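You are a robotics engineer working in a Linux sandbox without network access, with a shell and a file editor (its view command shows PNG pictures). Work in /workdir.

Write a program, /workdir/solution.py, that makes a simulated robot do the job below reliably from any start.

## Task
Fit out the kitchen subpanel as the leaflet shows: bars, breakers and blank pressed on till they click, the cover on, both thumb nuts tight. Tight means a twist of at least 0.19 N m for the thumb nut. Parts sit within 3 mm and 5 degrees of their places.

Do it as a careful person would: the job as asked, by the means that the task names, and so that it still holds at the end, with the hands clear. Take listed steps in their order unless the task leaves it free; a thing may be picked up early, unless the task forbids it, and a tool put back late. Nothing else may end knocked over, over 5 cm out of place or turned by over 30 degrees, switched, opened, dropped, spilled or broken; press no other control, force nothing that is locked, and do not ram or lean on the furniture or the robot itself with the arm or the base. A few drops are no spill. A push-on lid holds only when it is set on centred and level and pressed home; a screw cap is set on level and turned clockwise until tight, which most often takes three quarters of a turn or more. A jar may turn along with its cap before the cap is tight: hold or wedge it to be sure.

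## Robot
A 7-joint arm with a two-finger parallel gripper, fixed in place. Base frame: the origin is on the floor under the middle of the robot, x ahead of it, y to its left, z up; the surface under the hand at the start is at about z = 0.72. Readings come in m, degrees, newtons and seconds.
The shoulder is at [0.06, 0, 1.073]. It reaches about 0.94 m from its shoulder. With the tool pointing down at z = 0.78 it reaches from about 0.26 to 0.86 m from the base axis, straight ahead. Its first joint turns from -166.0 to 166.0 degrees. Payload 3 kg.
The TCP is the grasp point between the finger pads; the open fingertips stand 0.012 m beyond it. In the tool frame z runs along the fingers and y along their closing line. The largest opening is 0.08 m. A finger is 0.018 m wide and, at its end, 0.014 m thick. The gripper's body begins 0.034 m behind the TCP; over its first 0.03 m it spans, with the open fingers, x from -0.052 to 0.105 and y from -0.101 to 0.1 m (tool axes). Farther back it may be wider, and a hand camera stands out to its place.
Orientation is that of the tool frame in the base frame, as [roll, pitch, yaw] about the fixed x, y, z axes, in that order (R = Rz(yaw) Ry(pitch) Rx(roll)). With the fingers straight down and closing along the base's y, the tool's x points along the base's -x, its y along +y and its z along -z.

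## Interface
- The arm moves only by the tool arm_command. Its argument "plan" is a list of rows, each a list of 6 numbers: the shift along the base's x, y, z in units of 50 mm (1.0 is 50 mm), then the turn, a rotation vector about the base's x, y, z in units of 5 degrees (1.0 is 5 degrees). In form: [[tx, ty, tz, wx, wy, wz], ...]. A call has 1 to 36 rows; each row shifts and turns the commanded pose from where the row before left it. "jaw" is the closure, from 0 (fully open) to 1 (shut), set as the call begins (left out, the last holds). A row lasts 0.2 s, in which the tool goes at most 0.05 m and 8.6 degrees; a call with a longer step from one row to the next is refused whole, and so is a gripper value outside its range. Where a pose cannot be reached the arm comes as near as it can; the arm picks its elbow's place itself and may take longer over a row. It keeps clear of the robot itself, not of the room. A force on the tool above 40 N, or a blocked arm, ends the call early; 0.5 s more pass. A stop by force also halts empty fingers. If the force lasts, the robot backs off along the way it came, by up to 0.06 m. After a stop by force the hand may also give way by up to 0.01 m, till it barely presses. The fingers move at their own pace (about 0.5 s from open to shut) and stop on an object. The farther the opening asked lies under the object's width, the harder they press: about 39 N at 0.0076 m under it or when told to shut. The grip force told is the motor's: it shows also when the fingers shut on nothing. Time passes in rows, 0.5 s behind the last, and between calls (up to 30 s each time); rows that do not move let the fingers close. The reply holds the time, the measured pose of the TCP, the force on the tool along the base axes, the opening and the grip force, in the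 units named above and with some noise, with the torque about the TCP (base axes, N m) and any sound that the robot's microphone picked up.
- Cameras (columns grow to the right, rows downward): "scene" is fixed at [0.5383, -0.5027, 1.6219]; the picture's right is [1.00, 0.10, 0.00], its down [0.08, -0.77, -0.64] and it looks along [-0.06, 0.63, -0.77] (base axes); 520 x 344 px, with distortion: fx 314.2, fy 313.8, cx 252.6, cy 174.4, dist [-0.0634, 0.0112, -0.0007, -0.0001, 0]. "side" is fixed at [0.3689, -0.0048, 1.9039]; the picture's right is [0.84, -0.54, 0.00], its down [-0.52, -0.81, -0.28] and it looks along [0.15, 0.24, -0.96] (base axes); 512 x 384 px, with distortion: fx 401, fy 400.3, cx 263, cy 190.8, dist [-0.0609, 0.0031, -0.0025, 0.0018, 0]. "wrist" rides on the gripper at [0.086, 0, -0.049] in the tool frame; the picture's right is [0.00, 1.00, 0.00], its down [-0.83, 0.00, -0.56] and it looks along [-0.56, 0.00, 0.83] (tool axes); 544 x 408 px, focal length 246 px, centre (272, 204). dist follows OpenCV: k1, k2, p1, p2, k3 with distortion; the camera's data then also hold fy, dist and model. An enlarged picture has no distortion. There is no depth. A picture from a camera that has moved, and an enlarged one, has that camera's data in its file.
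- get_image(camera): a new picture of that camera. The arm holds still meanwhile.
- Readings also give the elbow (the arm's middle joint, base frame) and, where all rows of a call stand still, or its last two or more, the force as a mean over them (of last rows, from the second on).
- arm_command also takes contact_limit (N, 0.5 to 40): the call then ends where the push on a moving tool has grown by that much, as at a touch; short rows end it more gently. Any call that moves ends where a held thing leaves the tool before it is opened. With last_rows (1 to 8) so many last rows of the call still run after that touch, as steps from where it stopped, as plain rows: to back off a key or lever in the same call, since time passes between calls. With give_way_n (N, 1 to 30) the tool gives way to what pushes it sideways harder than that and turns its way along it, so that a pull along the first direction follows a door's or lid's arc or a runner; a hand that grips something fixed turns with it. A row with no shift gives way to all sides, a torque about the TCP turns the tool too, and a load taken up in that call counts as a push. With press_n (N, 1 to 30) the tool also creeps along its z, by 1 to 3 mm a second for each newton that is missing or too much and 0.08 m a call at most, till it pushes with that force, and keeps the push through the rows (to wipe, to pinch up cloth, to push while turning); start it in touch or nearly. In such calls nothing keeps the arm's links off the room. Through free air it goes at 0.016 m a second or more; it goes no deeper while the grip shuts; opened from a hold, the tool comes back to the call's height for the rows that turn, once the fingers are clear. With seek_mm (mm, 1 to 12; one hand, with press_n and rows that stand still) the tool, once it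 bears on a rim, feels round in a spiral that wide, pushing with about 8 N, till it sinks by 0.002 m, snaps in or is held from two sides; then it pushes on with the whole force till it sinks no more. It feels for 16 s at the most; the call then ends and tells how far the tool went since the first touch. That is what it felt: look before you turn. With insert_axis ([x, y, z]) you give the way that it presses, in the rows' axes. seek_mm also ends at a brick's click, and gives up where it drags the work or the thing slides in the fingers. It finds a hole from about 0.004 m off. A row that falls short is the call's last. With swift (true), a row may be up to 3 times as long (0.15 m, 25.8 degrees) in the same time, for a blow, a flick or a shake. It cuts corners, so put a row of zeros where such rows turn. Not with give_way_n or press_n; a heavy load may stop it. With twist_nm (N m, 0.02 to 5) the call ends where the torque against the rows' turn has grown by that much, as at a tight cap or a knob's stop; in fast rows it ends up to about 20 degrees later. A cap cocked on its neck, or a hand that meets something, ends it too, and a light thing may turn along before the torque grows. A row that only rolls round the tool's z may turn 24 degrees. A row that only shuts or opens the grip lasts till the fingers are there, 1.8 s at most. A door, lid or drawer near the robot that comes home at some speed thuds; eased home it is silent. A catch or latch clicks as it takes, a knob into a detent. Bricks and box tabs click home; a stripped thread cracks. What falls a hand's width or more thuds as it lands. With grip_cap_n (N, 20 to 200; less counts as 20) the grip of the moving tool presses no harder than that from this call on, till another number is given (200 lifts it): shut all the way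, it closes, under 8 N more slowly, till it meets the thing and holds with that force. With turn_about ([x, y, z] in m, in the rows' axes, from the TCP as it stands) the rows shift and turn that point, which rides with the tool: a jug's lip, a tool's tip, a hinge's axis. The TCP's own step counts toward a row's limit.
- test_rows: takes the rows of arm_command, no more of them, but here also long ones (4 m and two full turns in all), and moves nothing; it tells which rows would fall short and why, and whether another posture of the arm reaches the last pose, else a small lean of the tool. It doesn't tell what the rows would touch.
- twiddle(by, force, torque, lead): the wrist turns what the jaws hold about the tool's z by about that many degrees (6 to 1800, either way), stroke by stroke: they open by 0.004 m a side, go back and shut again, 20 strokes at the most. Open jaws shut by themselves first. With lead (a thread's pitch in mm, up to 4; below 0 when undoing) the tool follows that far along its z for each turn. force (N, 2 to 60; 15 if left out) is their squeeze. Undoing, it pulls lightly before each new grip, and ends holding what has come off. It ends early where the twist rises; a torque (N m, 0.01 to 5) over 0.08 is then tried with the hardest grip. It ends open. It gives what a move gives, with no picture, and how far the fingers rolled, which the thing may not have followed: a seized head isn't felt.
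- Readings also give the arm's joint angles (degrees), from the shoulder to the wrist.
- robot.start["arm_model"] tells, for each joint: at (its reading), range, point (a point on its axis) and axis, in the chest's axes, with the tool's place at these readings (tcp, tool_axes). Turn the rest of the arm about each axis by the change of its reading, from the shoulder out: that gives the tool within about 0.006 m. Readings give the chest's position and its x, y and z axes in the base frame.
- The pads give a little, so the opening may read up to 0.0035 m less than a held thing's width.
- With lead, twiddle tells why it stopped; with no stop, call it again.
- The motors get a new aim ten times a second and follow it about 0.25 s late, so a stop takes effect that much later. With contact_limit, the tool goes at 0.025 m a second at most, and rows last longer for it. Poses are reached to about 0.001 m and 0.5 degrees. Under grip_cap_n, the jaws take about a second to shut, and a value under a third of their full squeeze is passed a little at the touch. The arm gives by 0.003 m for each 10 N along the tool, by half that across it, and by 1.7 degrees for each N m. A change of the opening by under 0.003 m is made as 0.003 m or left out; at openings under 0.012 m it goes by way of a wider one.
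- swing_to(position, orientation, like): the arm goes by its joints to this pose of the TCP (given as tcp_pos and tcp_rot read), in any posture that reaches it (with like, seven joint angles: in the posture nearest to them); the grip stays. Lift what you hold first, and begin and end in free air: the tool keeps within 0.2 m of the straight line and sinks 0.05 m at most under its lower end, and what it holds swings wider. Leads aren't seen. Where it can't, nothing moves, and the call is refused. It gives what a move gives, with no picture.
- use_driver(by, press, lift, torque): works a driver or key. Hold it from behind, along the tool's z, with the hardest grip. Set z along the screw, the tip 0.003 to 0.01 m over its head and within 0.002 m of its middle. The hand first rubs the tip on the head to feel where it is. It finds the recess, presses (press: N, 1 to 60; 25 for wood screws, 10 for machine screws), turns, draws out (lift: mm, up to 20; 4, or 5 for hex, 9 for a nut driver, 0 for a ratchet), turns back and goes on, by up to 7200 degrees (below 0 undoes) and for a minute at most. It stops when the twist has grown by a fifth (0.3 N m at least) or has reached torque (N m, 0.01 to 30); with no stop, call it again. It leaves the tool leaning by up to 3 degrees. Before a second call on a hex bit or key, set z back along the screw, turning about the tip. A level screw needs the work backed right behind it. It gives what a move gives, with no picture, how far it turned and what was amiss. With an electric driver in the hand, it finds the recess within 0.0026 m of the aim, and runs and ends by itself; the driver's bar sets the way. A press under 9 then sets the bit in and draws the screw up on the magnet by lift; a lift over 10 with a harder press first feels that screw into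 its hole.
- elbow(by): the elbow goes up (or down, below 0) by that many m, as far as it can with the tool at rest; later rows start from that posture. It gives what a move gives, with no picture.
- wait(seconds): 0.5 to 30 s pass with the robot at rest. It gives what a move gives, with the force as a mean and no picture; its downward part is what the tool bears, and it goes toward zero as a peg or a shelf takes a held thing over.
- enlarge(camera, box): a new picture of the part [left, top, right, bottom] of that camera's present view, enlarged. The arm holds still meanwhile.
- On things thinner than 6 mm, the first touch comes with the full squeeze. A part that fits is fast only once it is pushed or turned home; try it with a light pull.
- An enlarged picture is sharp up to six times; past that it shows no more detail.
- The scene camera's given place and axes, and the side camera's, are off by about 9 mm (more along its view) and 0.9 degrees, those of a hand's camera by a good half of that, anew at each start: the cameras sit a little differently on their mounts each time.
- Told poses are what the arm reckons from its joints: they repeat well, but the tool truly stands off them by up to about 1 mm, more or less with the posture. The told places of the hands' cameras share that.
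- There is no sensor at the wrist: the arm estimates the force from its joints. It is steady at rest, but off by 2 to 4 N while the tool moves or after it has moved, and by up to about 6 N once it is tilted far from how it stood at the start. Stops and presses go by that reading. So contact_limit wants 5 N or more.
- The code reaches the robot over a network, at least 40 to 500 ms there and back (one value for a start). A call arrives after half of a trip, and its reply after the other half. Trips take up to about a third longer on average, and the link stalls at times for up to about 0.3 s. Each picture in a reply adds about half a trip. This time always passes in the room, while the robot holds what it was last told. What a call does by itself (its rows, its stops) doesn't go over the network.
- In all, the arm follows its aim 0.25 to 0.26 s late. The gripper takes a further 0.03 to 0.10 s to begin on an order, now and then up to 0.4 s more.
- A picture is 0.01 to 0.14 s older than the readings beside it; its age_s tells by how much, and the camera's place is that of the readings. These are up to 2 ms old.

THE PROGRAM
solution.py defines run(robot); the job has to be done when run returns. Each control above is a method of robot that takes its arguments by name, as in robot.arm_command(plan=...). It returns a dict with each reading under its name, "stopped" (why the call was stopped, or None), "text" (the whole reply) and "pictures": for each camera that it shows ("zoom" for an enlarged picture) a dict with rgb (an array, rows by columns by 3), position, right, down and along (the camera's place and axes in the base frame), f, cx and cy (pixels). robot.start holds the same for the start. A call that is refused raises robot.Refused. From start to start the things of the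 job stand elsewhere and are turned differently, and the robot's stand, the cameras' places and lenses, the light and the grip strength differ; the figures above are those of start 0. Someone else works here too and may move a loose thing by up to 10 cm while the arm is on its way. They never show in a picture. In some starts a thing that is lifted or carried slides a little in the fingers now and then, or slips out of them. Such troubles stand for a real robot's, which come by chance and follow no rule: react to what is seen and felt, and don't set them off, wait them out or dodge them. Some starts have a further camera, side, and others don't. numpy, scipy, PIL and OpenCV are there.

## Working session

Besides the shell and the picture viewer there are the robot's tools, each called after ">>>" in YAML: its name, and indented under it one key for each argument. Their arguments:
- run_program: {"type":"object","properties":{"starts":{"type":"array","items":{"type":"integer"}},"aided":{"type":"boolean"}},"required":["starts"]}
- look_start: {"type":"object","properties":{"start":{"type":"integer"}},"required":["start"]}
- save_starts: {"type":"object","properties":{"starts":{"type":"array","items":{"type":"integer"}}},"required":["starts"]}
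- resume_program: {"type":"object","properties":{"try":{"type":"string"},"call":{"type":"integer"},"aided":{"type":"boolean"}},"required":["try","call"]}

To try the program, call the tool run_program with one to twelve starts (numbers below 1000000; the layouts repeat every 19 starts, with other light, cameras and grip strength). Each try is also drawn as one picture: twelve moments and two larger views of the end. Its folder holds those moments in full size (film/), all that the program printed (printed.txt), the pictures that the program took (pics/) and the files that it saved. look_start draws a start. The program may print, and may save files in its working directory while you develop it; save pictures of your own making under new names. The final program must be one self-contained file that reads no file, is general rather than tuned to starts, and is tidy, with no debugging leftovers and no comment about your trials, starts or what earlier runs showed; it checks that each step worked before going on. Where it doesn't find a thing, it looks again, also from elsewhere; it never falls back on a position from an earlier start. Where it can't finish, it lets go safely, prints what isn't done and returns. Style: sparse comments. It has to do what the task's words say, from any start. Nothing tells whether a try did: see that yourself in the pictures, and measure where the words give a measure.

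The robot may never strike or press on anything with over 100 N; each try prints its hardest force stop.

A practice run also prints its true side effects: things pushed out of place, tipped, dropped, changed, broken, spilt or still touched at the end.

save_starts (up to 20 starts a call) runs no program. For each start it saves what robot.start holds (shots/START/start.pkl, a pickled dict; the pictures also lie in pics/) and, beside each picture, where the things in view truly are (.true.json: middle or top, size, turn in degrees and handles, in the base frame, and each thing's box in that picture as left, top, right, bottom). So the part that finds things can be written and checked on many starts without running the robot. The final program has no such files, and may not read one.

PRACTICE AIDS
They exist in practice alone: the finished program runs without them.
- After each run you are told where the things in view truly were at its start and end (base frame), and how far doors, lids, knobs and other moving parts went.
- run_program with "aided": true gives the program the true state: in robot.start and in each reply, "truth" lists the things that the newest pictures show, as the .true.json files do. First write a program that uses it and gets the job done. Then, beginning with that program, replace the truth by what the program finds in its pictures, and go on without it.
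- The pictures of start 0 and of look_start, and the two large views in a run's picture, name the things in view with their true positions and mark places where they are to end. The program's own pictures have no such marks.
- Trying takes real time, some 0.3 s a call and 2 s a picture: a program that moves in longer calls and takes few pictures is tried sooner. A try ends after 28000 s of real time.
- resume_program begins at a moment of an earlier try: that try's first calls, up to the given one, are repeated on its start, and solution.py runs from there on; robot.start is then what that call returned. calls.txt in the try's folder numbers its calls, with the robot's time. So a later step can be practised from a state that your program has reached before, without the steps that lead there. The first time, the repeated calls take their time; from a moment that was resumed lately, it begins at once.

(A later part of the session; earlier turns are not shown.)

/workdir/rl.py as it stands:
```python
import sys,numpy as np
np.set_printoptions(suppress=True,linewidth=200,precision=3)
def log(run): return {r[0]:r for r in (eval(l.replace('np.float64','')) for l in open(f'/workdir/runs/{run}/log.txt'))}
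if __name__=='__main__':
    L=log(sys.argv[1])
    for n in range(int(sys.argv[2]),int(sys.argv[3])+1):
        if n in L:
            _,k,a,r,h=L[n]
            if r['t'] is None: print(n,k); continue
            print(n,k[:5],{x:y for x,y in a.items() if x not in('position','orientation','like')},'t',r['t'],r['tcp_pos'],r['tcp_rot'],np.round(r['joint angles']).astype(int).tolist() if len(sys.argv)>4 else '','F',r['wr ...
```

```bash
cd /workdir; cat src/d_stray.py src/c_fit.py
```

```text
# ---------------------------------------------------------------- finding parts that have fallen anyhow

CUBE = np.array(list(itertools.product((0, -1, 1), repeat=3)))


def accounted(view, points, others, tone):
    """Where the view would show the tone anyway, because the first known surface on the ray has it."""
    eye = view.pose[:3, 3]
    rays, ranges = unit(points - eye), np.full((2, len(points)), np.inf)
    for shape, T in others:
        near = np.flatnonzero(np.linalg.norm(np.cross(rays, apply(T, shape.centre) - eye), axis=1) < shape.radius + 2 * MM)
        for solid in shape.solids if len(near) else ():
            alike = int(solid.may_show(tone))
            found = solid.range_along(apply(inv(T), eye), rays[near] @ T[:3, :3], 1.5 * MM * alike)
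            ranges[alike, near] = np.minimum(ranges[alike, near], found)
    return ranges[1] < ranges[0]


def tone_places(views, kind, others, ground):
    """Points in space at which the views agree on the kind's tone and no known thing accounts for it, best first."""
    heights, rays = ground + np.arange(0.002, 0.13, 0.002), []
    for view in views:
        eye = view.pose[:3, 3]
        leads = sorted(anchors(view, kind, [], ground), key=lambda lead: -lead[0])
        places = np.reshape([place for _, _, place in leads], (-1, 3))
        for place in places[~accounted(view, places, others, kind.tone)][:10]:
            rays.append(eye + np.outer((heights - eye[2]) / (place[2] - eye[2]), place - eye))
    if not rays:
        return []
    points = np.vstack(rays)
    total, count = np.zeros((2, len(points)))
    for view in views:
        index = np.flatnonzero(view.inside(view.project(points), 3))
        index = index[~view.blocked(points[index], others)]
        index = index[~accounted(view, points[index], others, kind.tone)]
        total[index] += look_up(view, points[index, None] + CUBE * kind.blur / 2, kind.tone)[0].mean(1)
        count[index] += 1
    scores, places = (total / (count + 1)).reshape(len(rays), -1), []
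    for i in np.argsort(-scores.max(1)):
        if scores[i].max() > 0.2:
            place = np.average(rays[i], 0, scores[i] ** 8)
            if all(np.linalg.norm(place - p) > max(0.025, kind.shape.radius / 2) for p in places):
                places.append(place)
    return places


def changes(view, earlier, level):
    """Per pixel, how much (0 to 1) a view differs from an earlier one from the same place."""
    pixels = np.mgrid[:view.size[0], :view.size[1]].T
    uv = earlier.project(view.on_plane(pixels.reshape(-1, 2), level)).reshape(pixels.shape)
    now, before = view.smooth.astype(np.float32), sample(earlier.smooth, uv)
    change = np.linalg.norm(now - before * np.median(now / before), axis=2) / 2048
    return ramp(cv2.GaussianBlur(change.clip(0, 4), (0, 0), 1.0), 0.5, 2.5) * earlier.inside(uv, 2)


def new_bar(pairs, panel, others):
    """Where a bar has come to lie in the panel, and along what heading, by pairs of views from before and after."""
    grid = np.mgrid[20:45:6, -105:106:3, -150:151:3].transpose(1, 2, 3, 0)[..., ::-1] * MM
    points = apply(panel, grid.reshape(-1, 3))
    total, count = np.zeros((2, len(points)))
    for earlier, view in pairs:
        uv = view.project(points)
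        shown = view.inside(uv, 2) & ~view.blocked(points, others)
        total += shown * sample(changes(view, earlier, panel[2, 3] + FLOOR * MM), uv.reshape(-1, grid.shape[2], 2)).ravel()
        count += shown
    for shape, T in others[1:]:
        total *= shape.depth(apply(inv(T), points)) > 16 * MM
    layers, found = (total / (count + 1)).reshape(grid.shape[:3]) ** 2, []
    y, x = np.mgrid[-60:61:3, -60:61:3]
    for yaw in np.radians(np.arange(0, 180, 3)):
        along, across = x * np.cos(yaw) + y * np.sin(yaw), y * np.cos(yaw) - x * np.sin(yaw)
        kernel = ramp(abs(along), 62, 44) * np.exp(-(across / 8) ** 2)
        kernel /= kernel.sum()
        scores = np.array([cv2.filter2D(layer, -1, kernel, borderType=cv2.BORDER_CONSTANT) for layer in layers])
        found.append((scores.max(), panel @ shift(*grid.reshape(-1, 3)[scores.argmax()]) @ spin(EZ, np.degrees(yaw))))
    return max(found, key=lambda f: f[0])


def tones_fit(views, kind, T, others, offsets=np.zeros((1, 3))):
    """Like likeness, on any background: the kind's tone should end where the part's patch of it does."""
    patch = kind.shape.toned(kind.tone)
    corners, spill = apply(T, patch.solids[1].corners if kind is COVER else patch.corners), []
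    for view in views:
        ray = unit(corners.mean(0) - view.pose[:3, 3])
        across = unit(np.cross(ray, view.pose[:3, 0]))
        ring = ring_round(corners, circle(0, 0, 0, 1, 16) @ np.array([across, np.cross(ray, across), ray]), 2 * MM)
        value, inside = look_up(view, ring + offsets[:, None], kind.tone)
        spill.append((value * inside).mean(1))
    return likeness(views, kind, T, others, offsets) - 0.6 * np.mean(spill, 0)


def attitudes(kind):
    step = 8 if kind is COVER else 22.5
    for tilt in np.arange(0, 25 if kind is COVER else 181, step):
        turns = np.linspace(0, 360, 4 * max(1, round(90 * np.sin(np.radians(tilt)) / step)), endpoint=False)
        turns = turns[turns < (180 if kind in BARS + (BLANK,) else 360)] if 0 < tilt < 180 and kind is not NUT else [0]
        for turn, yaw in itertools.product(turns, np.arange(0, 360, step)):
            yield spin(EZ, yaw) @ spin(EY, tilt) @ spin(EZ, turn)


def lookalikes(kind, T):
    """Other poses in which the patch of the kind's tone would look much the same."""
    if kind in BARS:
        return [T @ shift(x=d * MM) for d in (-22, -11, 11, 22)]
    if kind is COVER:
        return [T @ shift(y=0.176) @ spin(EZ, 180)]
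    patch = kind.shape.toned(kind.tone)
    middle = shift(*patch.solids[0].corners.mean(0) if kind is NUT else patch.centre)
    yaws = range(0, kind.period, 90 if kind is DOUBLE else 180)
    turns = [spin(EZ, yaw) @ spin(EX, a) for yaw in yaws for a in (0, 180)]
    return [T @ middle @ turn @ inv(middle) for turn in turns[1:]]


class Stray:
    """Works out the pose of a part that may lie in any attitude, on anything, from close views."""

    def __init__(self, views, kind, others, ground):
        self.views, self.kind, self.others, self.ground = views, kind, others, ground
        self.points = np.vstack([apply(T, shape.cloud) for shape, T in others])

    def sunk(self, T):
        """How deep the part would be in the bench or in something else."""
        kind = self.kind
        covers = [U for shape, U in self.others if shape is COVER.bulk]
        under = [-COVERED.distance(apply(inv(U) @ T, kind.shape.corners), 0.0) for U in covers]
        return max(0.0, self.ground - kind.lowest(T), -kind.bulk.distance(apply(inv(T), self.points), 0.0), *under)

    def fall(self, T, head_start=5 * MM):
        """How far the part would have to come down to rest on something. The stabs may bear it or let it by."""
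        points, middle = apply(T, self.kind.shape.cloud) + head_start * EZ, apply(T, self.kind.shape.centre)
        falls = [(points[:, 2] - self.ground).min()]
        for shape, U in self.others + [(STAB_ROW, self.others[0][1])]:
            falls.append(falls[-1])
            if np.linalg.norm((apply(U, shape.centre) - middle)[:2]) < shape.radius + self.kind.shape.radius:
                ranges = np.array([solid.range_along(apply(inv(U), points), -U[2:3, :3], 0.0) for solid in shape.solids])
                falls[-1] = ranges[ranges > 0].min(initial=falls[-1])
        return min(np.array(falls[-2:]) - head_start, key=abs)

    def nudged(self, T, angle):
        middle, angle = shift(*apply(T, hub(self.kind))), angle * (0.3 if self.kind is COVER else 1)
        return [middle @ spin(axis, a) @ inv(middle) @ T for axis in (EX, EY, EZ) for a in (angle, -angle)]

    def climb(self, T):
        """Turns and shifts the part by ever smaller steps while the tones fit better."""
        for size in (12, 12, 8, 8, 5, 3):
            turned, offsets = [T] + self.nudged(T, size), CUBE * size * MM / 2
            scores = np.array([tones_fit(self.views, self.kind, U, self.others, offsets) for U in turned])
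            scores -= [10 * abs(self.fall(U, 0.012) + offsets[:, 2]).clip(0, 0.015) for U in turned]
            i, k = np.unravel_index(scores.argmax(), scores.shape)
            T = shift(*offsets[k]) @ turned[i]
        return T

    def rate(self, T, loose=slack(6, 6, 10, 10)):
        """Fits the edges; gives how well the part then fits, and its pose."""
        views, kind = self.views, self.kind
        T, agreement = fit_part(views, kind, T, loose, (6, 4, 2.5, 1.5, 1, 0.6), self.others)
        score = 0.4 * tones_fit(views, kind, T, self.others)[0] + 0.6 * agreement
        score -= 25 * (max(0.0, self.sunk(T) - 2.5 * MM) + np.clip(abs(self.fall(T)) - 2 * MM, 0, 6 * MM))
        if kind in BARS:
            score += 0.3 * holes_show(views, T, self.others)
        return score + (0.1 * (toggle_shows(views, kind, T) - 1) if kind in BREAKERS else 0), T

    def best(self, place):
        kind, trials, chosen, offsets = self.kind, [], [], CUBE * 6 * MM
        for R in attitudes(kind):
            T = shift(*place) @ R @ shift(*-hub(kind))
            fall = self.fall(T, 0.02)
            T = raised(T, -fall * (abs(fall) < 0.016))
            if self.sunk(T) < 0.018:
                scores = tones_fit(self.views, kind, T, self.others, offsets)
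                scores -= 10 * abs(offsets[:, 2]) + 0.1 * (abs(fall) > 0.016)
                T = shift(*offsets[scores.argmax()]) @ T
                level = max(R[2, :3] @ rest[2, :3] for rest in kind.rests + kind.odd_rests) > 0.98
                trials.append((scores.max() + 0.1 * level - 10 * self.sunk(T), T))
        twins = [spin(EZ, yaw) for yaw in range(0, 360, 180 if kind in BARS else kind.period)]
        for score, T in sorted(trials, key=lambda trial: -trial[0])[:200]:
            if score > 0.2 and len(chosen) < 10 and all(apart(T @ twin, U)[1] > 35 for U in chosen for twin in twins):
                chosen.append(T)
        found = sorted((self.rate(self.climb(T)) for T in chosen), key=lambda f: -f[0])
        found += [self.rate(U) for _, T in found[:3] for U in lookalikes(kind, T)]
        return self.refined(found)

    def bar_along(self, line):
        """The best pose of a bar that lies about along the x axis of line."""
        kind, found = self.kind, []
        for rest, aside in itertools.product(kind.rests + kind.odd_rests + [spin(EX, 180)], (-6, -2, 2, 6)):
            T = line @ shift(0, aside * MM, 8 * MM) @ frame(rest[:3, :3], np.zeros(3)) @ shift(*-kind.shape.centre)
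            found.append(self.rate(raised(T, -self.fall(T, 0.02))))
        found.sort(key=lambda f: -f[0])
        return self.refined(found + [self.rate(T @ shift(x=d * MM)) for _, T in found[:3] for d in (-11, -5, 5, 11)])

    def refined(self, found):
        for angle in (20, 12, 20, 8):
            score, T = max(found, key=lambda f: f[0], default=(0, None))
            if 0.1 < score < 0.8:
                shifted = [shift(*d * angle * MM / 3) @ T for d in CUBE if abs(d).sum() == 1]
                found += [self.rate(U) for U in self.nudged(T, angle) + [T @ spin(EZ, 180)] + shifted]
        return max(found, key=lambda f: f[0], default=(0, None))


def nearest_rest(kind, T, ground):
    """The pose nearest to T in which a part lies on the bench in one of its usual ways."""
    ways = [(U, rest) for U in (T, T @ spin(EZ, 180))[:1 + (kind in BARS)] for rest in kind.rests]
    T, rest = max(ways, key=lambda way: way[0][2, :3] @ way[1][2, :3])
    turn = T[:3, :3] @ rest[:3, :3].T
    yaw = heading([turn[0, 0] + turn[1, 1], turn[1, 0] - turn[0, 1]])
    return shift(*apply(T, kind.shape.centre)[:2], ground) @ spin(EZ, yaw) @ centred(kind, rest)


# ---------------------------------------------------------------- pictures

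class View:
    """A picture of the wrist camera. The mount's correction is shared by all views."""

    def __init__(self, picture, tool, gap, mount):
        self.rgb = np.asarray(picture['rgb'], np.uint8)
        self.smooth = cv2.GaussianBlur(np.sqrt(self.rgb + np.float32(8)) * 2048, (0, 0), 0.8).astype(np.uint16)
        self.f, self.middle = picture['f'], np.array([picture['cx'], picture['cy']]) - 0.5
        axes = np.c_[picture['right'], picture['down'], picture['along']]
        self.told = frame(Rotation.from_matrix(axes).as_matrix(), picture['position'])
        self.tool, self.gap, self.mount = tool, gap, mount
        self.size = np.array(self.rgb.shape[1::-1])
        self.maps = None

    @property
    def pose(self):
        return self.told @ self.mount

    def pixels(self, local):
        return self.f * local[..., :2] / local[..., 2:].clip(1e-3) + self.middle

    def project(self, points):
        return self.pixels(apply(inv(self.pose), points))

    def inside(self, uv, margin=0):
        return ((uv > margin) & (uv < self.size - 1 - margin)).all(-1)

    def on_plane(self, uv, z):
        pose = self.pose
        rays = np.c_[(np.atleast_2d(uv) - self.middle) / self.f, np.ones(np.size(uv) // 2)] @ pose[:3, :3].T
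        return pose[:3, 3] + rays * ((z - pose[2, 3]) / rays[:, 2:].clip(None, -1e-3))

    def blocked(self, points, others):
        """Which of the points lie behind the fingers or behind one of others, given as (shape, pose)."""
        eye = self.pose[:3, 3]
        hidden = np.zeros(len(points), bool)
        if len(points):
            rays = unit(points - eye)
            for shape, T in list(others) + fingers(self.tool, self.gap):
                to = apply(T, shape.centre) - eye
                near = np.linalg.norm(np.cross(rays, to), axis=1) < shape.radius + 2 * MM
                if near.any():
                    back = inv(T)
                    hidden[near] |= shape.hides(apply(back, points[near]), apply(back, eye), 0.8 * MM)
        return hidden


def sample(image, uv):
    flat = uv.reshape(-1, uv.shape[-2], 2).astype(np.float32)
    out = cv2.remap(image, flat, None, cv2.INTER_LINEAR, borderMode=cv2.BORDER_REPLICATE)
    return out.reshape(uv.shape[:-1] + image.shape[2:]).astype(np.float32)


class Edges:
    """The edges of a shape that one view shows, and where they are found in it."""

    def __init__(self, view, shape, T, others):
        self.view, self.shape = view, shape
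        index = shape.outline(apply(inv(T), view.pose[:3, 3]))
        world = apply(T, shape.points[index])
        keep = view.inside(view.project(world), 4)
        keep[keep] = ~view.blocked(world[keep], others)
        self.index = index[keep]

    def search(self, T, reach):
        """Looks across each edge, as far as reach (m), for the strongest step."""
        view = self.view
        M = inv(view.pose) @ T
        local = apply(M, self.shape.points[self.index])
        uv = view.pixels(local)
        along = view.pixels(local + self.shape.tangents[self.index] @ M[:3, :3].T * 1e-4) - uv
        self.scale = view.f / local[:, 2]
        lengthwise = np.linalg.norm(along, axis=1) / (1e-4 * self.scale)
        along = unit(along + 1e-12)
        self.normal = along[:, ::-1] * [1, -1]
        pixels = max(reach * np.median(self.scale), 1.5)
        steps = np.arange(-np.ceil(pixels) - 2, np.ceil(pixels) + 3)
        grid = uv[:, None] + steps[:, None] * self.normal[:, None]
        profile = sum(sample(view.smooth, grid + k * along[:, None]) for k in (-1.5, 0, 1.5)) / (3 * 128)
        slope = np.linalg.norm(profile[:, 2:] - profile[:, :-2], axis=2) / 2
        mid = slope[:, 1:-1]
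        peaks = (mid >= slope[:, :-2]) & (mid > slope[:, 2:])
        merit = peaks * np.sqrt(mid) * np.exp(-0.5 * (steps[2:-2] / (0.7 * pixels)) ** 2)
        k, rows = merit.argmax(1) + 1, np.arange(len(uv))
        a, b, c = slope[rows, k - 1], slope[rows, k], slope[rows, k + 1]
        offset = steps[k + 1] + (0.5 * (a - c) / np.minimum(a - 2 * b + c, -1e-6)).clip(-0.5, 0.5)
        self.found = uv + offset[:, None] * self.normal
        self.weight = (merit.max(1) > 0) * (lengthwise > 0.25) * ((b - 1.5) / 8).clip(0, 1)
        self.sigma = max(0.3 * pixels, 0.5)

    def equations(self, T):
        """Misfits (pixels) and their rates by a twist of the shape and by one of the camera."""
        M = inv(self.view.pose) @ T
        points = self.shape.points[self.index]
        local = apply(M, points)
        misfit = ((self.found - self.view.pixels(local)) * self.normal).sum(1)
        pull = np.c_[self.normal, -(self.normal * local[:, :2]).sum(1) / local[:, 2]] * (self.view.f / local[:, 2:])
        own = pull @ M[:3, :3]
        weight = self.weight / (1 + (misfit / self.sigma) ** 2) ** 2 / self.sigma ** 2
        return misfit, weight, np.c_[own, np.cross(points, own)], -np.c_[pull, np.cross(local, pull)]

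    def agreement(self, T):
        """Per point, how well an edge of the picture lies on the model's."""
        misfit = self.equations(T)[0]
        return (self.weight > 0.1) * (abs(misfit) < np.maximum(0.9, 0.45 * MM * self.scale))


def slack(xy, z, tilt, yaw):
    """How far (mm, degrees) a pose may be off along and about the base's axes."""
    return np.r_[np.array([xy, xy, z]) * MM, np.radians([tilt, tilt, yaw])]


def fit(views, shape, T, loose, reaches=(4, 2, 1, 0.6), others=(), axes=np.eye(3)):
    """Moves the shape onto the edges in the views. Gives the pose and the share of edge points that agree."""
    start, edges = T, []
    basis = np.kron(np.eye(2), axes.T @ T[:3, :3])
    prior = basis.T @ np.diag(loose ** -2.0) @ basis * 20
    for reach in reaches:
        edges = [e for e in (Edges(v, shape, T, others) for v in views) if len(e.index) > 8]
        for _ in range(2):
            for e in edges:
                e.search(T, reach * MM)
            for _ in range(2):
                H, g = prior.copy(), -prior @ untwist(inv(start) @ T)
                for e in edges:
                    misfit, weight, J, _ = e.equations(T)
                    H += J.T @ (J * weight[:, None])
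                    g += J.T @ (weight * misfit)
                T = T @ twist(np.linalg.solve(H, g))
    return T, np.concatenate([e.agreement(T) for e in edges]).mean() if edges else 0.0


def fit_part(views, kind, T, *args):
    """Like fit. A nut counts as round: it keeps the turn that it is given."""
    if kind is not NUT:
        return fit(views, kind.shape, T, *args)
    found, agreement = max((fit(views, kind.shape, T @ spin(EZ, yaw), *args) for yaw in (0, 10, 20)), key=lambda f: f[1])
    return found @ spin(EZ, heading((inv(found) @ T)[:, 0])), agreement


def calibrate(views, shape, T):
    """Fits the camera's mount and a fixed shape's pose together; each view may be off a little besides."""
    mount, start, told = views[0].mount, T, [v.told for v in views]
    sizes = [slack(30, 1, 0.01, 10), slack(8, 8, 0.5, 0.5)] + [slack(0.1, 0.1, 0.015, 0.015)] * len(views)
    prior = np.diag(np.concatenate(sizes) ** -2.0)
    for reach in (18, 14, 10, 7, 5, 3, 2, 1.2, 0.8, 0.6):
        edges = [Edges(v, shape, T, ()) for v in views]
        for _ in range(4):
            off = [inv(start) @ T, mount] + [inv(U) @ v.told for U, v in zip(told, views)]
            H, g = prior.copy(), -prior @ np.concatenate([untwist(U) for U in off])
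            for i, e in enumerate(edges):
                if len(e.index) > 8:
                    e.search(T, reach * MM)
                    misfit, weight, J, C = e.equations(T)
                    A = np.zeros((len(misfit), len(g)))
                    A[:, :12], A[:, 12 + 6 * i:18 + 6 * i] = np.c_[J, C], C
                    H += A.T @ (A * weight[:, None])
                    g += A.T @ (weight * misfit)
            steps = [twist(v) for v in np.linalg.solve(H, g).reshape(-1, 6)]
            T, mount[:] = T @ steps[0], mount @ steps[1]
            for view, step in zip(views, steps[2:]):
                view.told = view.told @ step
    return T, np.concatenate([e.agreement(T) for e in edges if len(e.index) > 8]).mean()
```

```bash
cd /workdir; for s in 2005 2006 2008; do echo == $s; cat runs/042_start$s/printed.txt; ls runs/042_start$s; wc -l runs/042_start$s/calls.txt; done; cat x_trace.py x_lib.py x_all.py x_exa.py; cat build.sh
```

```text
== 2005
Trouble: the ground bar is not where it was.
Trouble: the yellow breaker is not where it was.
Trouble: the yellow breaker is not where it was.
Trouble: the yellow breaker is not where it was.
Trouble: the yellow breaker is not where it was.
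Trouble: the yellow breaker is not where it was.
Trouble: the yellow breaker is not where it was.
Trouble: the yellow breaker is not where it was.
Trouble: the yellow breaker is not where it was.
Trouble: the yellow breaker is not where it was.
Trouble: the yellow breaker is not where it was.
Trouble: the yellow breaker is not where it was.
Trouble: the yellow breaker is not where it was.
Giving up: the yellow breaker is not where it was. Not fitted: yellow breaker, yellow breaker, red breaker, blue breaker, cover, thumb nut, thumb nut, blank.
calls.txt
film
film.png
pics
printed.txt
solution.py
436 runs/042_start2005/calls.txt
== 2006
Trouble: the arm did not arrive (stopped in row 3: the held thing left the tool; the commanded pose is now the measured one).
Trouble: the arm did not arrive (the held thing left the tool; the commanded pose is now the measured one).
Trouble: the red breaker slipped out.
Trouble: the blue breaker slipped out.
Trouble: the yellow breaker slipped out.
Trouble: the yellow breaker met something over its place.
Trouble: the yellow breaker met something over its place.
Trouble: the arm did not arrive (stopped in row 2: the held thing left the tool; the commanded pose is now the measured one).
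Trouble: the yellow breaker slipped out.
Trouble: the hand met something.
Trouble: the hand met something.
Trouble: the hand met something.
Trouble: the hand met something.
Trouble: the arm did not arrive (stopped in row 2: the force on the tool passed its limit at 50 N (the readings are from after the stop); the commanded pose is now the measured one).
Trouble: the arm did not arrive (stopped in row 2: the force on the tool passed its limit at 69 N (the readings are from after the stop); the commanded pose is now the measured one).
Trouble: the hand met something.
Trouble: the hand met something.
Trouble: the hand met something.
Trouble: the hand met something.
Trouble: the hand met something.
Trouble: the hand met something.
Giving up: the hand met something. Not fitted: yellow breaker, yellow breaker, red breaker, blue breaker, cover, thumb nut, thumb nut, blank.
calls.txt
film
film.png
pics
printed.txt
solution.py
646 runs/042_start2006/calls.txt
== 2008
Trouble: the neutral bar met something over its place.
Trouble: the neutral bar is not to be found.
Trouble: the neutral bar is not to be found.
Trouble: the neutral bar is not to be found.
Trouble: the neutral bar is not to be found.
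Trouble: the neutral bar is not to be found.
Trouble: the neutral bar is not to be found.
Trouble: the neutral bar is not to be found.
Trouble: the neutral bar is not to be found.
Trouble: the neutral bar is not to be found.
Trouble: the neutral bar is not to be found.
Trouble: the neutral bar is not to be found.
Giving up: the neutral bar is not to be found. Not fitted: neutral bar, double breaker, red breaker, blue breaker, yellow breaker, yellow breaker, red breaker, blue breaker, cover, thumb nut, thumb nut, blank.
calls.txt
film
film.png
pics
printed.txt
solution.py
1945 runs/042_start2008/calls.txt
LAST={}
_fit=fit
def fit(views,shape,*a,**k):
    r=_fit(views,shape,*a,**k)
    if shape is PANEL.shape or shape is CROWN: LAST['panel']=r[1]
    else: LAST['part']=max(LAST.get('part',0),r[1])
    return r
_lah=Handler.look_at_hand
def lah(j,*a):
    LAST['part']=0; v=_lah(j,*a); j.agreement=LAST['part']; return v
Handler.look_at_hand=lah
trace(Looker,'inspect',lambda j,r,t:f'{r} {where(j,t)}')
trace(Looker,'forget',lambda j,r,t:f'{where(j,t)}')
trace(Handler,'take',lambda j,r,t,g:f'tilt {np.degrees(np.arccos(np.clip(-j.arm.tool[2,2],-1,1))):.0f} w {g.width*1e3:.1f} gap {j.arm.gap*1e3:.1f} grip {j.arm.reply["grip_force"]} F {j.arm.force[2]}')
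trace(Handler,'set_down',lambda j,r,s:f'tilt {np.degrees(np.arccos(np.clip(-j.arm.tool[2,2],-1,1))):.0f} ag {getattr(j,"agreement",0):.2f} inhand {tw(j.in_hand@j.grip.pose)}')
trace(Handler,'roll',lambda j,r,t,g:'done')
trace(Fitter,'sight',lambda j,r,s:f'hand {j.agreement:.2f} {tw(j.in_hand@j.grip.pose)} panel {LAST['panel']:.2f} {tw(inv(j.panel)@j.local)[[0,1,5]]}')
trace(Fitter,'lower_to',lambda j,r,seat,*a:f'touch {j.height_over(seat)*1e3:.1f}')
trace(Arm,'press',lambda a,r,n:f'{n} z {a.tool[2,3]*1e3:.1f} F {a.force[2]} snaps {a.snaps} pops {a.pops}')
trace(Fitter,'nut_height',lambda j,r,h:f'{r*1e3:.1f}')
trace(Fitter,'stroke',lambda j,r,*a:f'{(r[0]*100).round().astype(int)} {(r[1]*1e4-240).round().astype(int)}')
trace(Mover,'route',lambda j,r,g:(len(r[1])>1 or r[3]<CLEAR) and f'via {len(r[1])} margin {r[3]*1e3:.0f}')
trace(Mover,'edge_along',lambda j,r,*a:f'stop {r}')

import traceback
_persist=Fitter.persist
def persist(j,action,*a,**k):
    def act(*b):
        try: return action(*b)
        except Trouble as e: note('  !!',e,f'n{j.arm.robot.n}'); raise
        except Exception: note('EXC',traceback.format_exc()); raise
    return _persist(j,act,*a,**k)
Fitter.persist=persist

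import pickle,time
np.set_printoptions(suppress=True,linewidth=160,precision=4)
def tw(T): return (untwist(T)*[1e3,1e3,1e3,57.3,57.3,57.3]).round(1)
def dump(name,views,**k):
    pickle.dump(dict(views=[dict(rgb=v.rgb.astype(np.uint8),f=v.f,middle=v.middle,told=v.told,tool=v.tool,gap=v.gap) for v in views],**k),open(name+'.pkl','wb'))
KINDS={k.name:k for k in list(STOCK)+[LEAFLET]}
def restore(j,s):
    L=pickle.load(open(f'/workdir/lay/{s}.pkl','rb')); j.panel=L['panel']; j.arm.mount[:]=L['mount']; j.wood=L['wood']
    j.things=[Thing(KINDS[n],T) for n,T in L['things']]
def pick(j,name,i=0): return [t for t in j.things if t.kind.name.startswith(name)][i]
def note(*a):
    with open('trace.txt','a') as o: print(*a,file=o)
def trace(cls,name,fmt):
    f=getattr(cls,name)
    def g(self,*a,**k):
        try: r=f(self,*a,**k)
        except Trouble as e:
            note(f'  {name}: TROUBLE {e} n{getattr(self,"arm",self).robot.n}'); raise
        o=fmt(self,r,*a)
        if o: note(f'  {name}',o,f'n{getattr(self,"arm",self).robot.n}')
        return r
    setattr(cls,name,g)
def where(j,t): return f"{t.kind.name[:3]} {(apply(inv(j.panel),t.centre)[:2]*1e3).round()} rest{t.rest}"
class Counting:
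    def __init__(s,r,n=0): s._r=r; s.n=n; s.start=r.start; s.Refused=r.Refused
    def __getattr__(s,k):
        f=getattr(s._r,k)
        def g(**a):
            s.n+=1; r=f(**a)
            with open('log.txt','a') as o: o.write(repr((s.n,k,{x:(len(y) if x=='plan' else np.round(y,3).tolist() if isinstance(y,list) else y) for x,y in a.items()},{x:r.get(x) for x in ('t','tcp_pos','tcp_rot','joint angles','wrist_force','wrist_torque','finger_gap','stopped')},[l for l in r.get('text','').split('\n') if l.startswith('heard') or 'short' in l]))+'\n')
            return r
        return g
def save(j,tag):
    r=j.arm.robot
    pickle.dump(dict(n=r.n,start=r.start,aim=j.arm.aim,panel=j.panel,mount=j.arm.mount,wood=j.wood,things=[(t.kind.name,t.pose,t.fitted) for t in j.things],
        held=j.things.index(j.held) if j.held else None,in_hand=j.in_hand,width=getattr(j,'width',0),local=getattr(j,'local',None)),open(f'ck_{tag}.pkl','wb')); note('checkpoint',tag,r.n)
def resume(robot,path):
    L=pickle.load(open('/workdir/runs/'+path+'.pkl','rb')); r=Counting(robot,L['n']); r.start=L['start']; j=Fitter(r)
    j.arm.command([[0.0]*6]); j.arm.aim=L['aim']; j.panel=L['panel']; j.arm.mount[:]=L['mount']; j.wood=L['wood']; j.things=[]
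    for n,T,f in L['things']: j.things.append(Thing(KINDS[n],T)); j.things[-1].fitted=f
    j.held=None if L['held'] is None else j.things[L['held']]; j.in_hand=L['in_hand']; j.width=L['width']; j.local=L['local']; j.current=None; j.agreement=0
    return j
def extra(a): return [l[:110] for l in a.reply['text'].split('\n') if not l.startswith(('mean','t:','tcp_','wrist_','finger_','grip_','joint','elbow','chest'))]

_run=run
_gb=Fitter.get_bearings
def gb(j):
    _gb(j); note('stock',[where(j,t) for t in j.things],'lacking',[k.name for k in j.lacking()]); save(j,'0'); j.count=0
Fitter.get_bearings=gb
_co=Fitter.carry_out
def co(j,kind,seat):
    note(kind.name); _co(j,kind,seat); j.count+=1; save(j,str(j.count))
Fitter.carry_out=co
def run(robot):
    import resource
    _run(Counting(robot)); note('cpu',round(time.process_time()),'MB',resource.getrusage(0).ru_maxrss//1024)
import traceback
def overlay(views,kind,T,name):
    ims=[]
    for v in views:
        im=v.rgb[:,:,::-1].copy()
        if T is not None:
            e=Edges(v,kind.shape,T,[])
            for p in v.project(apply(T,kind.shape.points[e.index])): cv2.circle(im,tuple((p*8).astype(int)),6,(255,255,0),-1,cv2.LINE_AA,3)
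        ims.append(cv2.resize(im,(400,300),interpolation=cv2.INTER_AREA))
    cv2.imwrite(name,np.hstack(ims))
_ex=Looker.examine
def ex(j,t):
    got=[]; v0=j.view
    j.view=lambda *a:(got.append(v0(*a)),got[-1])[1]
    place=apply(t.pose,hub(t.kind)); others=[(x.kind.name,x.pose,x.fitted) for x in j.things if x is not t]; t0=time.process_time()
    try: r=_ex(j,t)
    finally: del j.view
    n=j.arm.robot.n
    pickle.dump(dict(kind=t.kind.name,place=place,things=others,panel=j.panel,mount=j.arm.mount,wood=j.wood,calls=n,pose=t.pose if r else None),open(f'ex_{n}.pkl','wb'))
    overlay(got,t.kind,t.pose if r else None,f'ex_{n}.png')
    note(f'  examine {r} {where(j,t)} z {(t.centre[2]-j.ground)*1e3:.0f} up {t.pose[2,:3].round(2)} astray {t.astray} cpu {time.process_time()-t0:.0f} n{n}')
    return r
Looker.examine=ex
trace(Handler,'shove',lambda j,r,t,g:f'{g.push}')
trace(Handler,'way_back',lambda j,r,t,*g:f'rank {r[1].rank} cost {r[1].cost:.0f} w {r[1].width*1e3:.0f}' if r else 'NONE')
trace(Looker,'survey',lambda j,r,*a:f'{len(r)} views')
#!/bin/bash
# usage: build.sh [tail.py]  -> solution.py
cd /workdir; cat src/[a-y]_*.py ${1:-src/z_run.py} ${@:2} > solution.py; python3 -m py_compile solution.py && wc -l solution.py
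```

```bash
cd /workdir; sed -n 330,436p runs/042_start2005/calls.txt | cut -c1-170; ls runs/042_start2005/pics | tail -20; cat showc.py replay.py
```

```text
330 516.9 s arm_command
331 518.7 s swing_to
332 518.8 s get_image
333 519.6 s arm_command
334 522.2 s arm_command
335 523.6 s arm_command
336 525.0 s arm_command
337 525.9 s arm_command
338 530.3 s swing_to
339 531.1 s arm_command
340 531.1 s enlarge
341 534.8 s arm_command
342 534.9 s enlarge
343 536.0 s arm_command
344 538.8 s arm_command
345 540.6 s arm_command
346 542.4 s arm_command
347 543.1 s arm_command
348 545.4 s arm_command
349 547.3 s arm_command
350 549.5 s swing_to
351 549.5 s get_image
352 549.7 s enlarge
353 551.3 s arm_command
354 554.7 s swing_to
355 558.0 s swing_to
356 558.1 s get_image
357 559.4 s arm_command
358 562.1 s swing_to
359 562.1 s get_image
360 562.3 s enlarge
361 563.7 s arm_command
362 566.4 s swing_to
363 566.5 s get_image
364 567.6 s arm_command
365 570.2 s swing_to
366 570.3 s get_image
367 570.5 s enlarge
368 571.9 s arm_command
369 574.5 s swing_to
370 574.5 s get_image
371 575.8 s arm_command
372 578.5 s swing_to
373 578.6 s get_image
374 578.7 s enlarge
375 580.1 s arm_command
376 582.7 s swing_to
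377 582.8 s get_image
378 584.1 s arm_command
379 586.8 s swing_to
380 586.8 s get_image
381 587.0 s enlarge
382 588.4 s arm_command
383 590.9 s swing_to
384 591.0 s get_image
385 592.1 s arm_command
386 594.8 s swing_to
387 594.8 s get_image
388 595.0 s enlarge
389 596.4 s arm_command
390 599.0 s swing_to
391 599.0 s get_image
392 600.3 s arm_command
393 603.0 s swing_to
394 603.1 s get_image
395 603.3 s enlarge
396 604.7 s arm_command
397 607.2 s swing_to
398 607.3 s get_image
399 608.6 s arm_command
400 611.3 s swing_to
401 611.4 s get_image
402 611.6 s enlarge
403 612.9 s arm_command
404 615.5 s swing_to
405 615.6 s get_image
406 616.6 s arm_command
407 619.3 s swing_to
408 619.4 s get_image
409 619.6 s enlarge
410 621.0 s arm_command
411 623.5 s swing_to
412 623.6 s get_image
413 624.9 s arm_command
414 627.6 s swing_to
415 627.6 s get_image
416 627.8 s enlarge
417 629.2 s arm_command
418 631.8 s swing_to
419 631.9 s get_image
420 633.2 s arm_command
421 635.9 s swing_to
422 636.0 s get_image
423 636.1 s enlarge
424 637.5 s arm_command
425 640.1 s swing_to
426 640.1 s get_image
427 641.2 s arm_command
428 643.9 s swing_to
429 644.0 s get_image
430 644.2 s enlarge
431 645.5 s arm_command
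432 648.1 s swing_to
433 648.2 s get_image
434 649.5 s arm_command
435 651.4 s swing_to
436 653.2 s swing_to
459_wrist.json
459_wrist.png
463_wrist.json
463_wrist.png
464_zoom.json
464_zoom.png
467_wrist.json
467_wrist.png
470_wrist.json
470_wrist.png
471_zoom.json
471_zoom.png
474_wrist.json
474_wrist.png
477_wrist.json
477_wrist.png
478_zoom.json
478_zoom.png
481_wrist.json
481_wrist.png
exec(open('/workdir/replay.py').read())
import sys
ims=[]
for arg in sys.argv[3:]:
    run,ns=arg.split(':'); L=rl.log(run); P=dict(zip([n for n in sorted(L) if L[n][1] in('get_image','enlarge')],pics(run)))
    for n in eval('['+ns+']'):
        n=max(m for m in P if m<=n); im=cv2.resize(cv2.imread(P[n]),(544,408)); cv2.putText(im,f'{run[9:]}:{n}',(3,24),0,0.8,(0,255,255),2); ims.append(im)
mont(ims,'/workdir/v/a.png',int(sys.argv[1]),float(sys.argv[2]))
exec(open('/workdir/devvis.py').read())
import rl
def picture(f):
    d=json.load(open(f[:-3]+'json')); d['rgb']=cv2.imread(f)[:,:,::-1].copy(); return d
def pics(run): return sorted((f for f in glob.glob(f'/workdir/runs/{run}/pics/*.png') if 'scene' not in f and 'side' not in f and '/000_' not in f),key=lambda f:int(f.split('/')[-1].split('_')[0]))
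class Replay:
    class Refused(Exception): pass
    def __init__(s,run,start):
        s.start=pickle.load(open(f'/workdir/shots/{start}/start.pkl','rb')); s.L=rl.log(run); s.P=pics(run); s.n=0; s.k=0
    def __getattr__(s,name):
        def f(**a):
            s.n+=1; _,k,_,r,h=s.L[s.n]; assert k==name,(s.n,k,name)
            if k in('get_image','enlarge'): s.k+=1; return {'pictures':{'wrist' if k=='get_image' else 'zoom':picture(s.P[s.k-1])}}
            return dict(r,text='\n'.join(h))
        return f
def views_by_call(run,mount,wood):
    L=rl.log(run); P=iter(pics(run)); out={}; last=None
    for n in sorted(L):
        _,k,_,r,h=L[n]
        if k in('get_image','enlarge'): out[n]=(next(P),last)
        else: last=r
    def get(n):
        f,r=out[n]; v=View(picture(f),frame(Rotation.from_euler('xyz',r['tcp_rot'],degrees=True).as_matrix(),r['tcp_pos']),r['finger_gap'],mount); v.maps=tone_maps(v.rgb,wood); return v
    return get,sorted(out)
```

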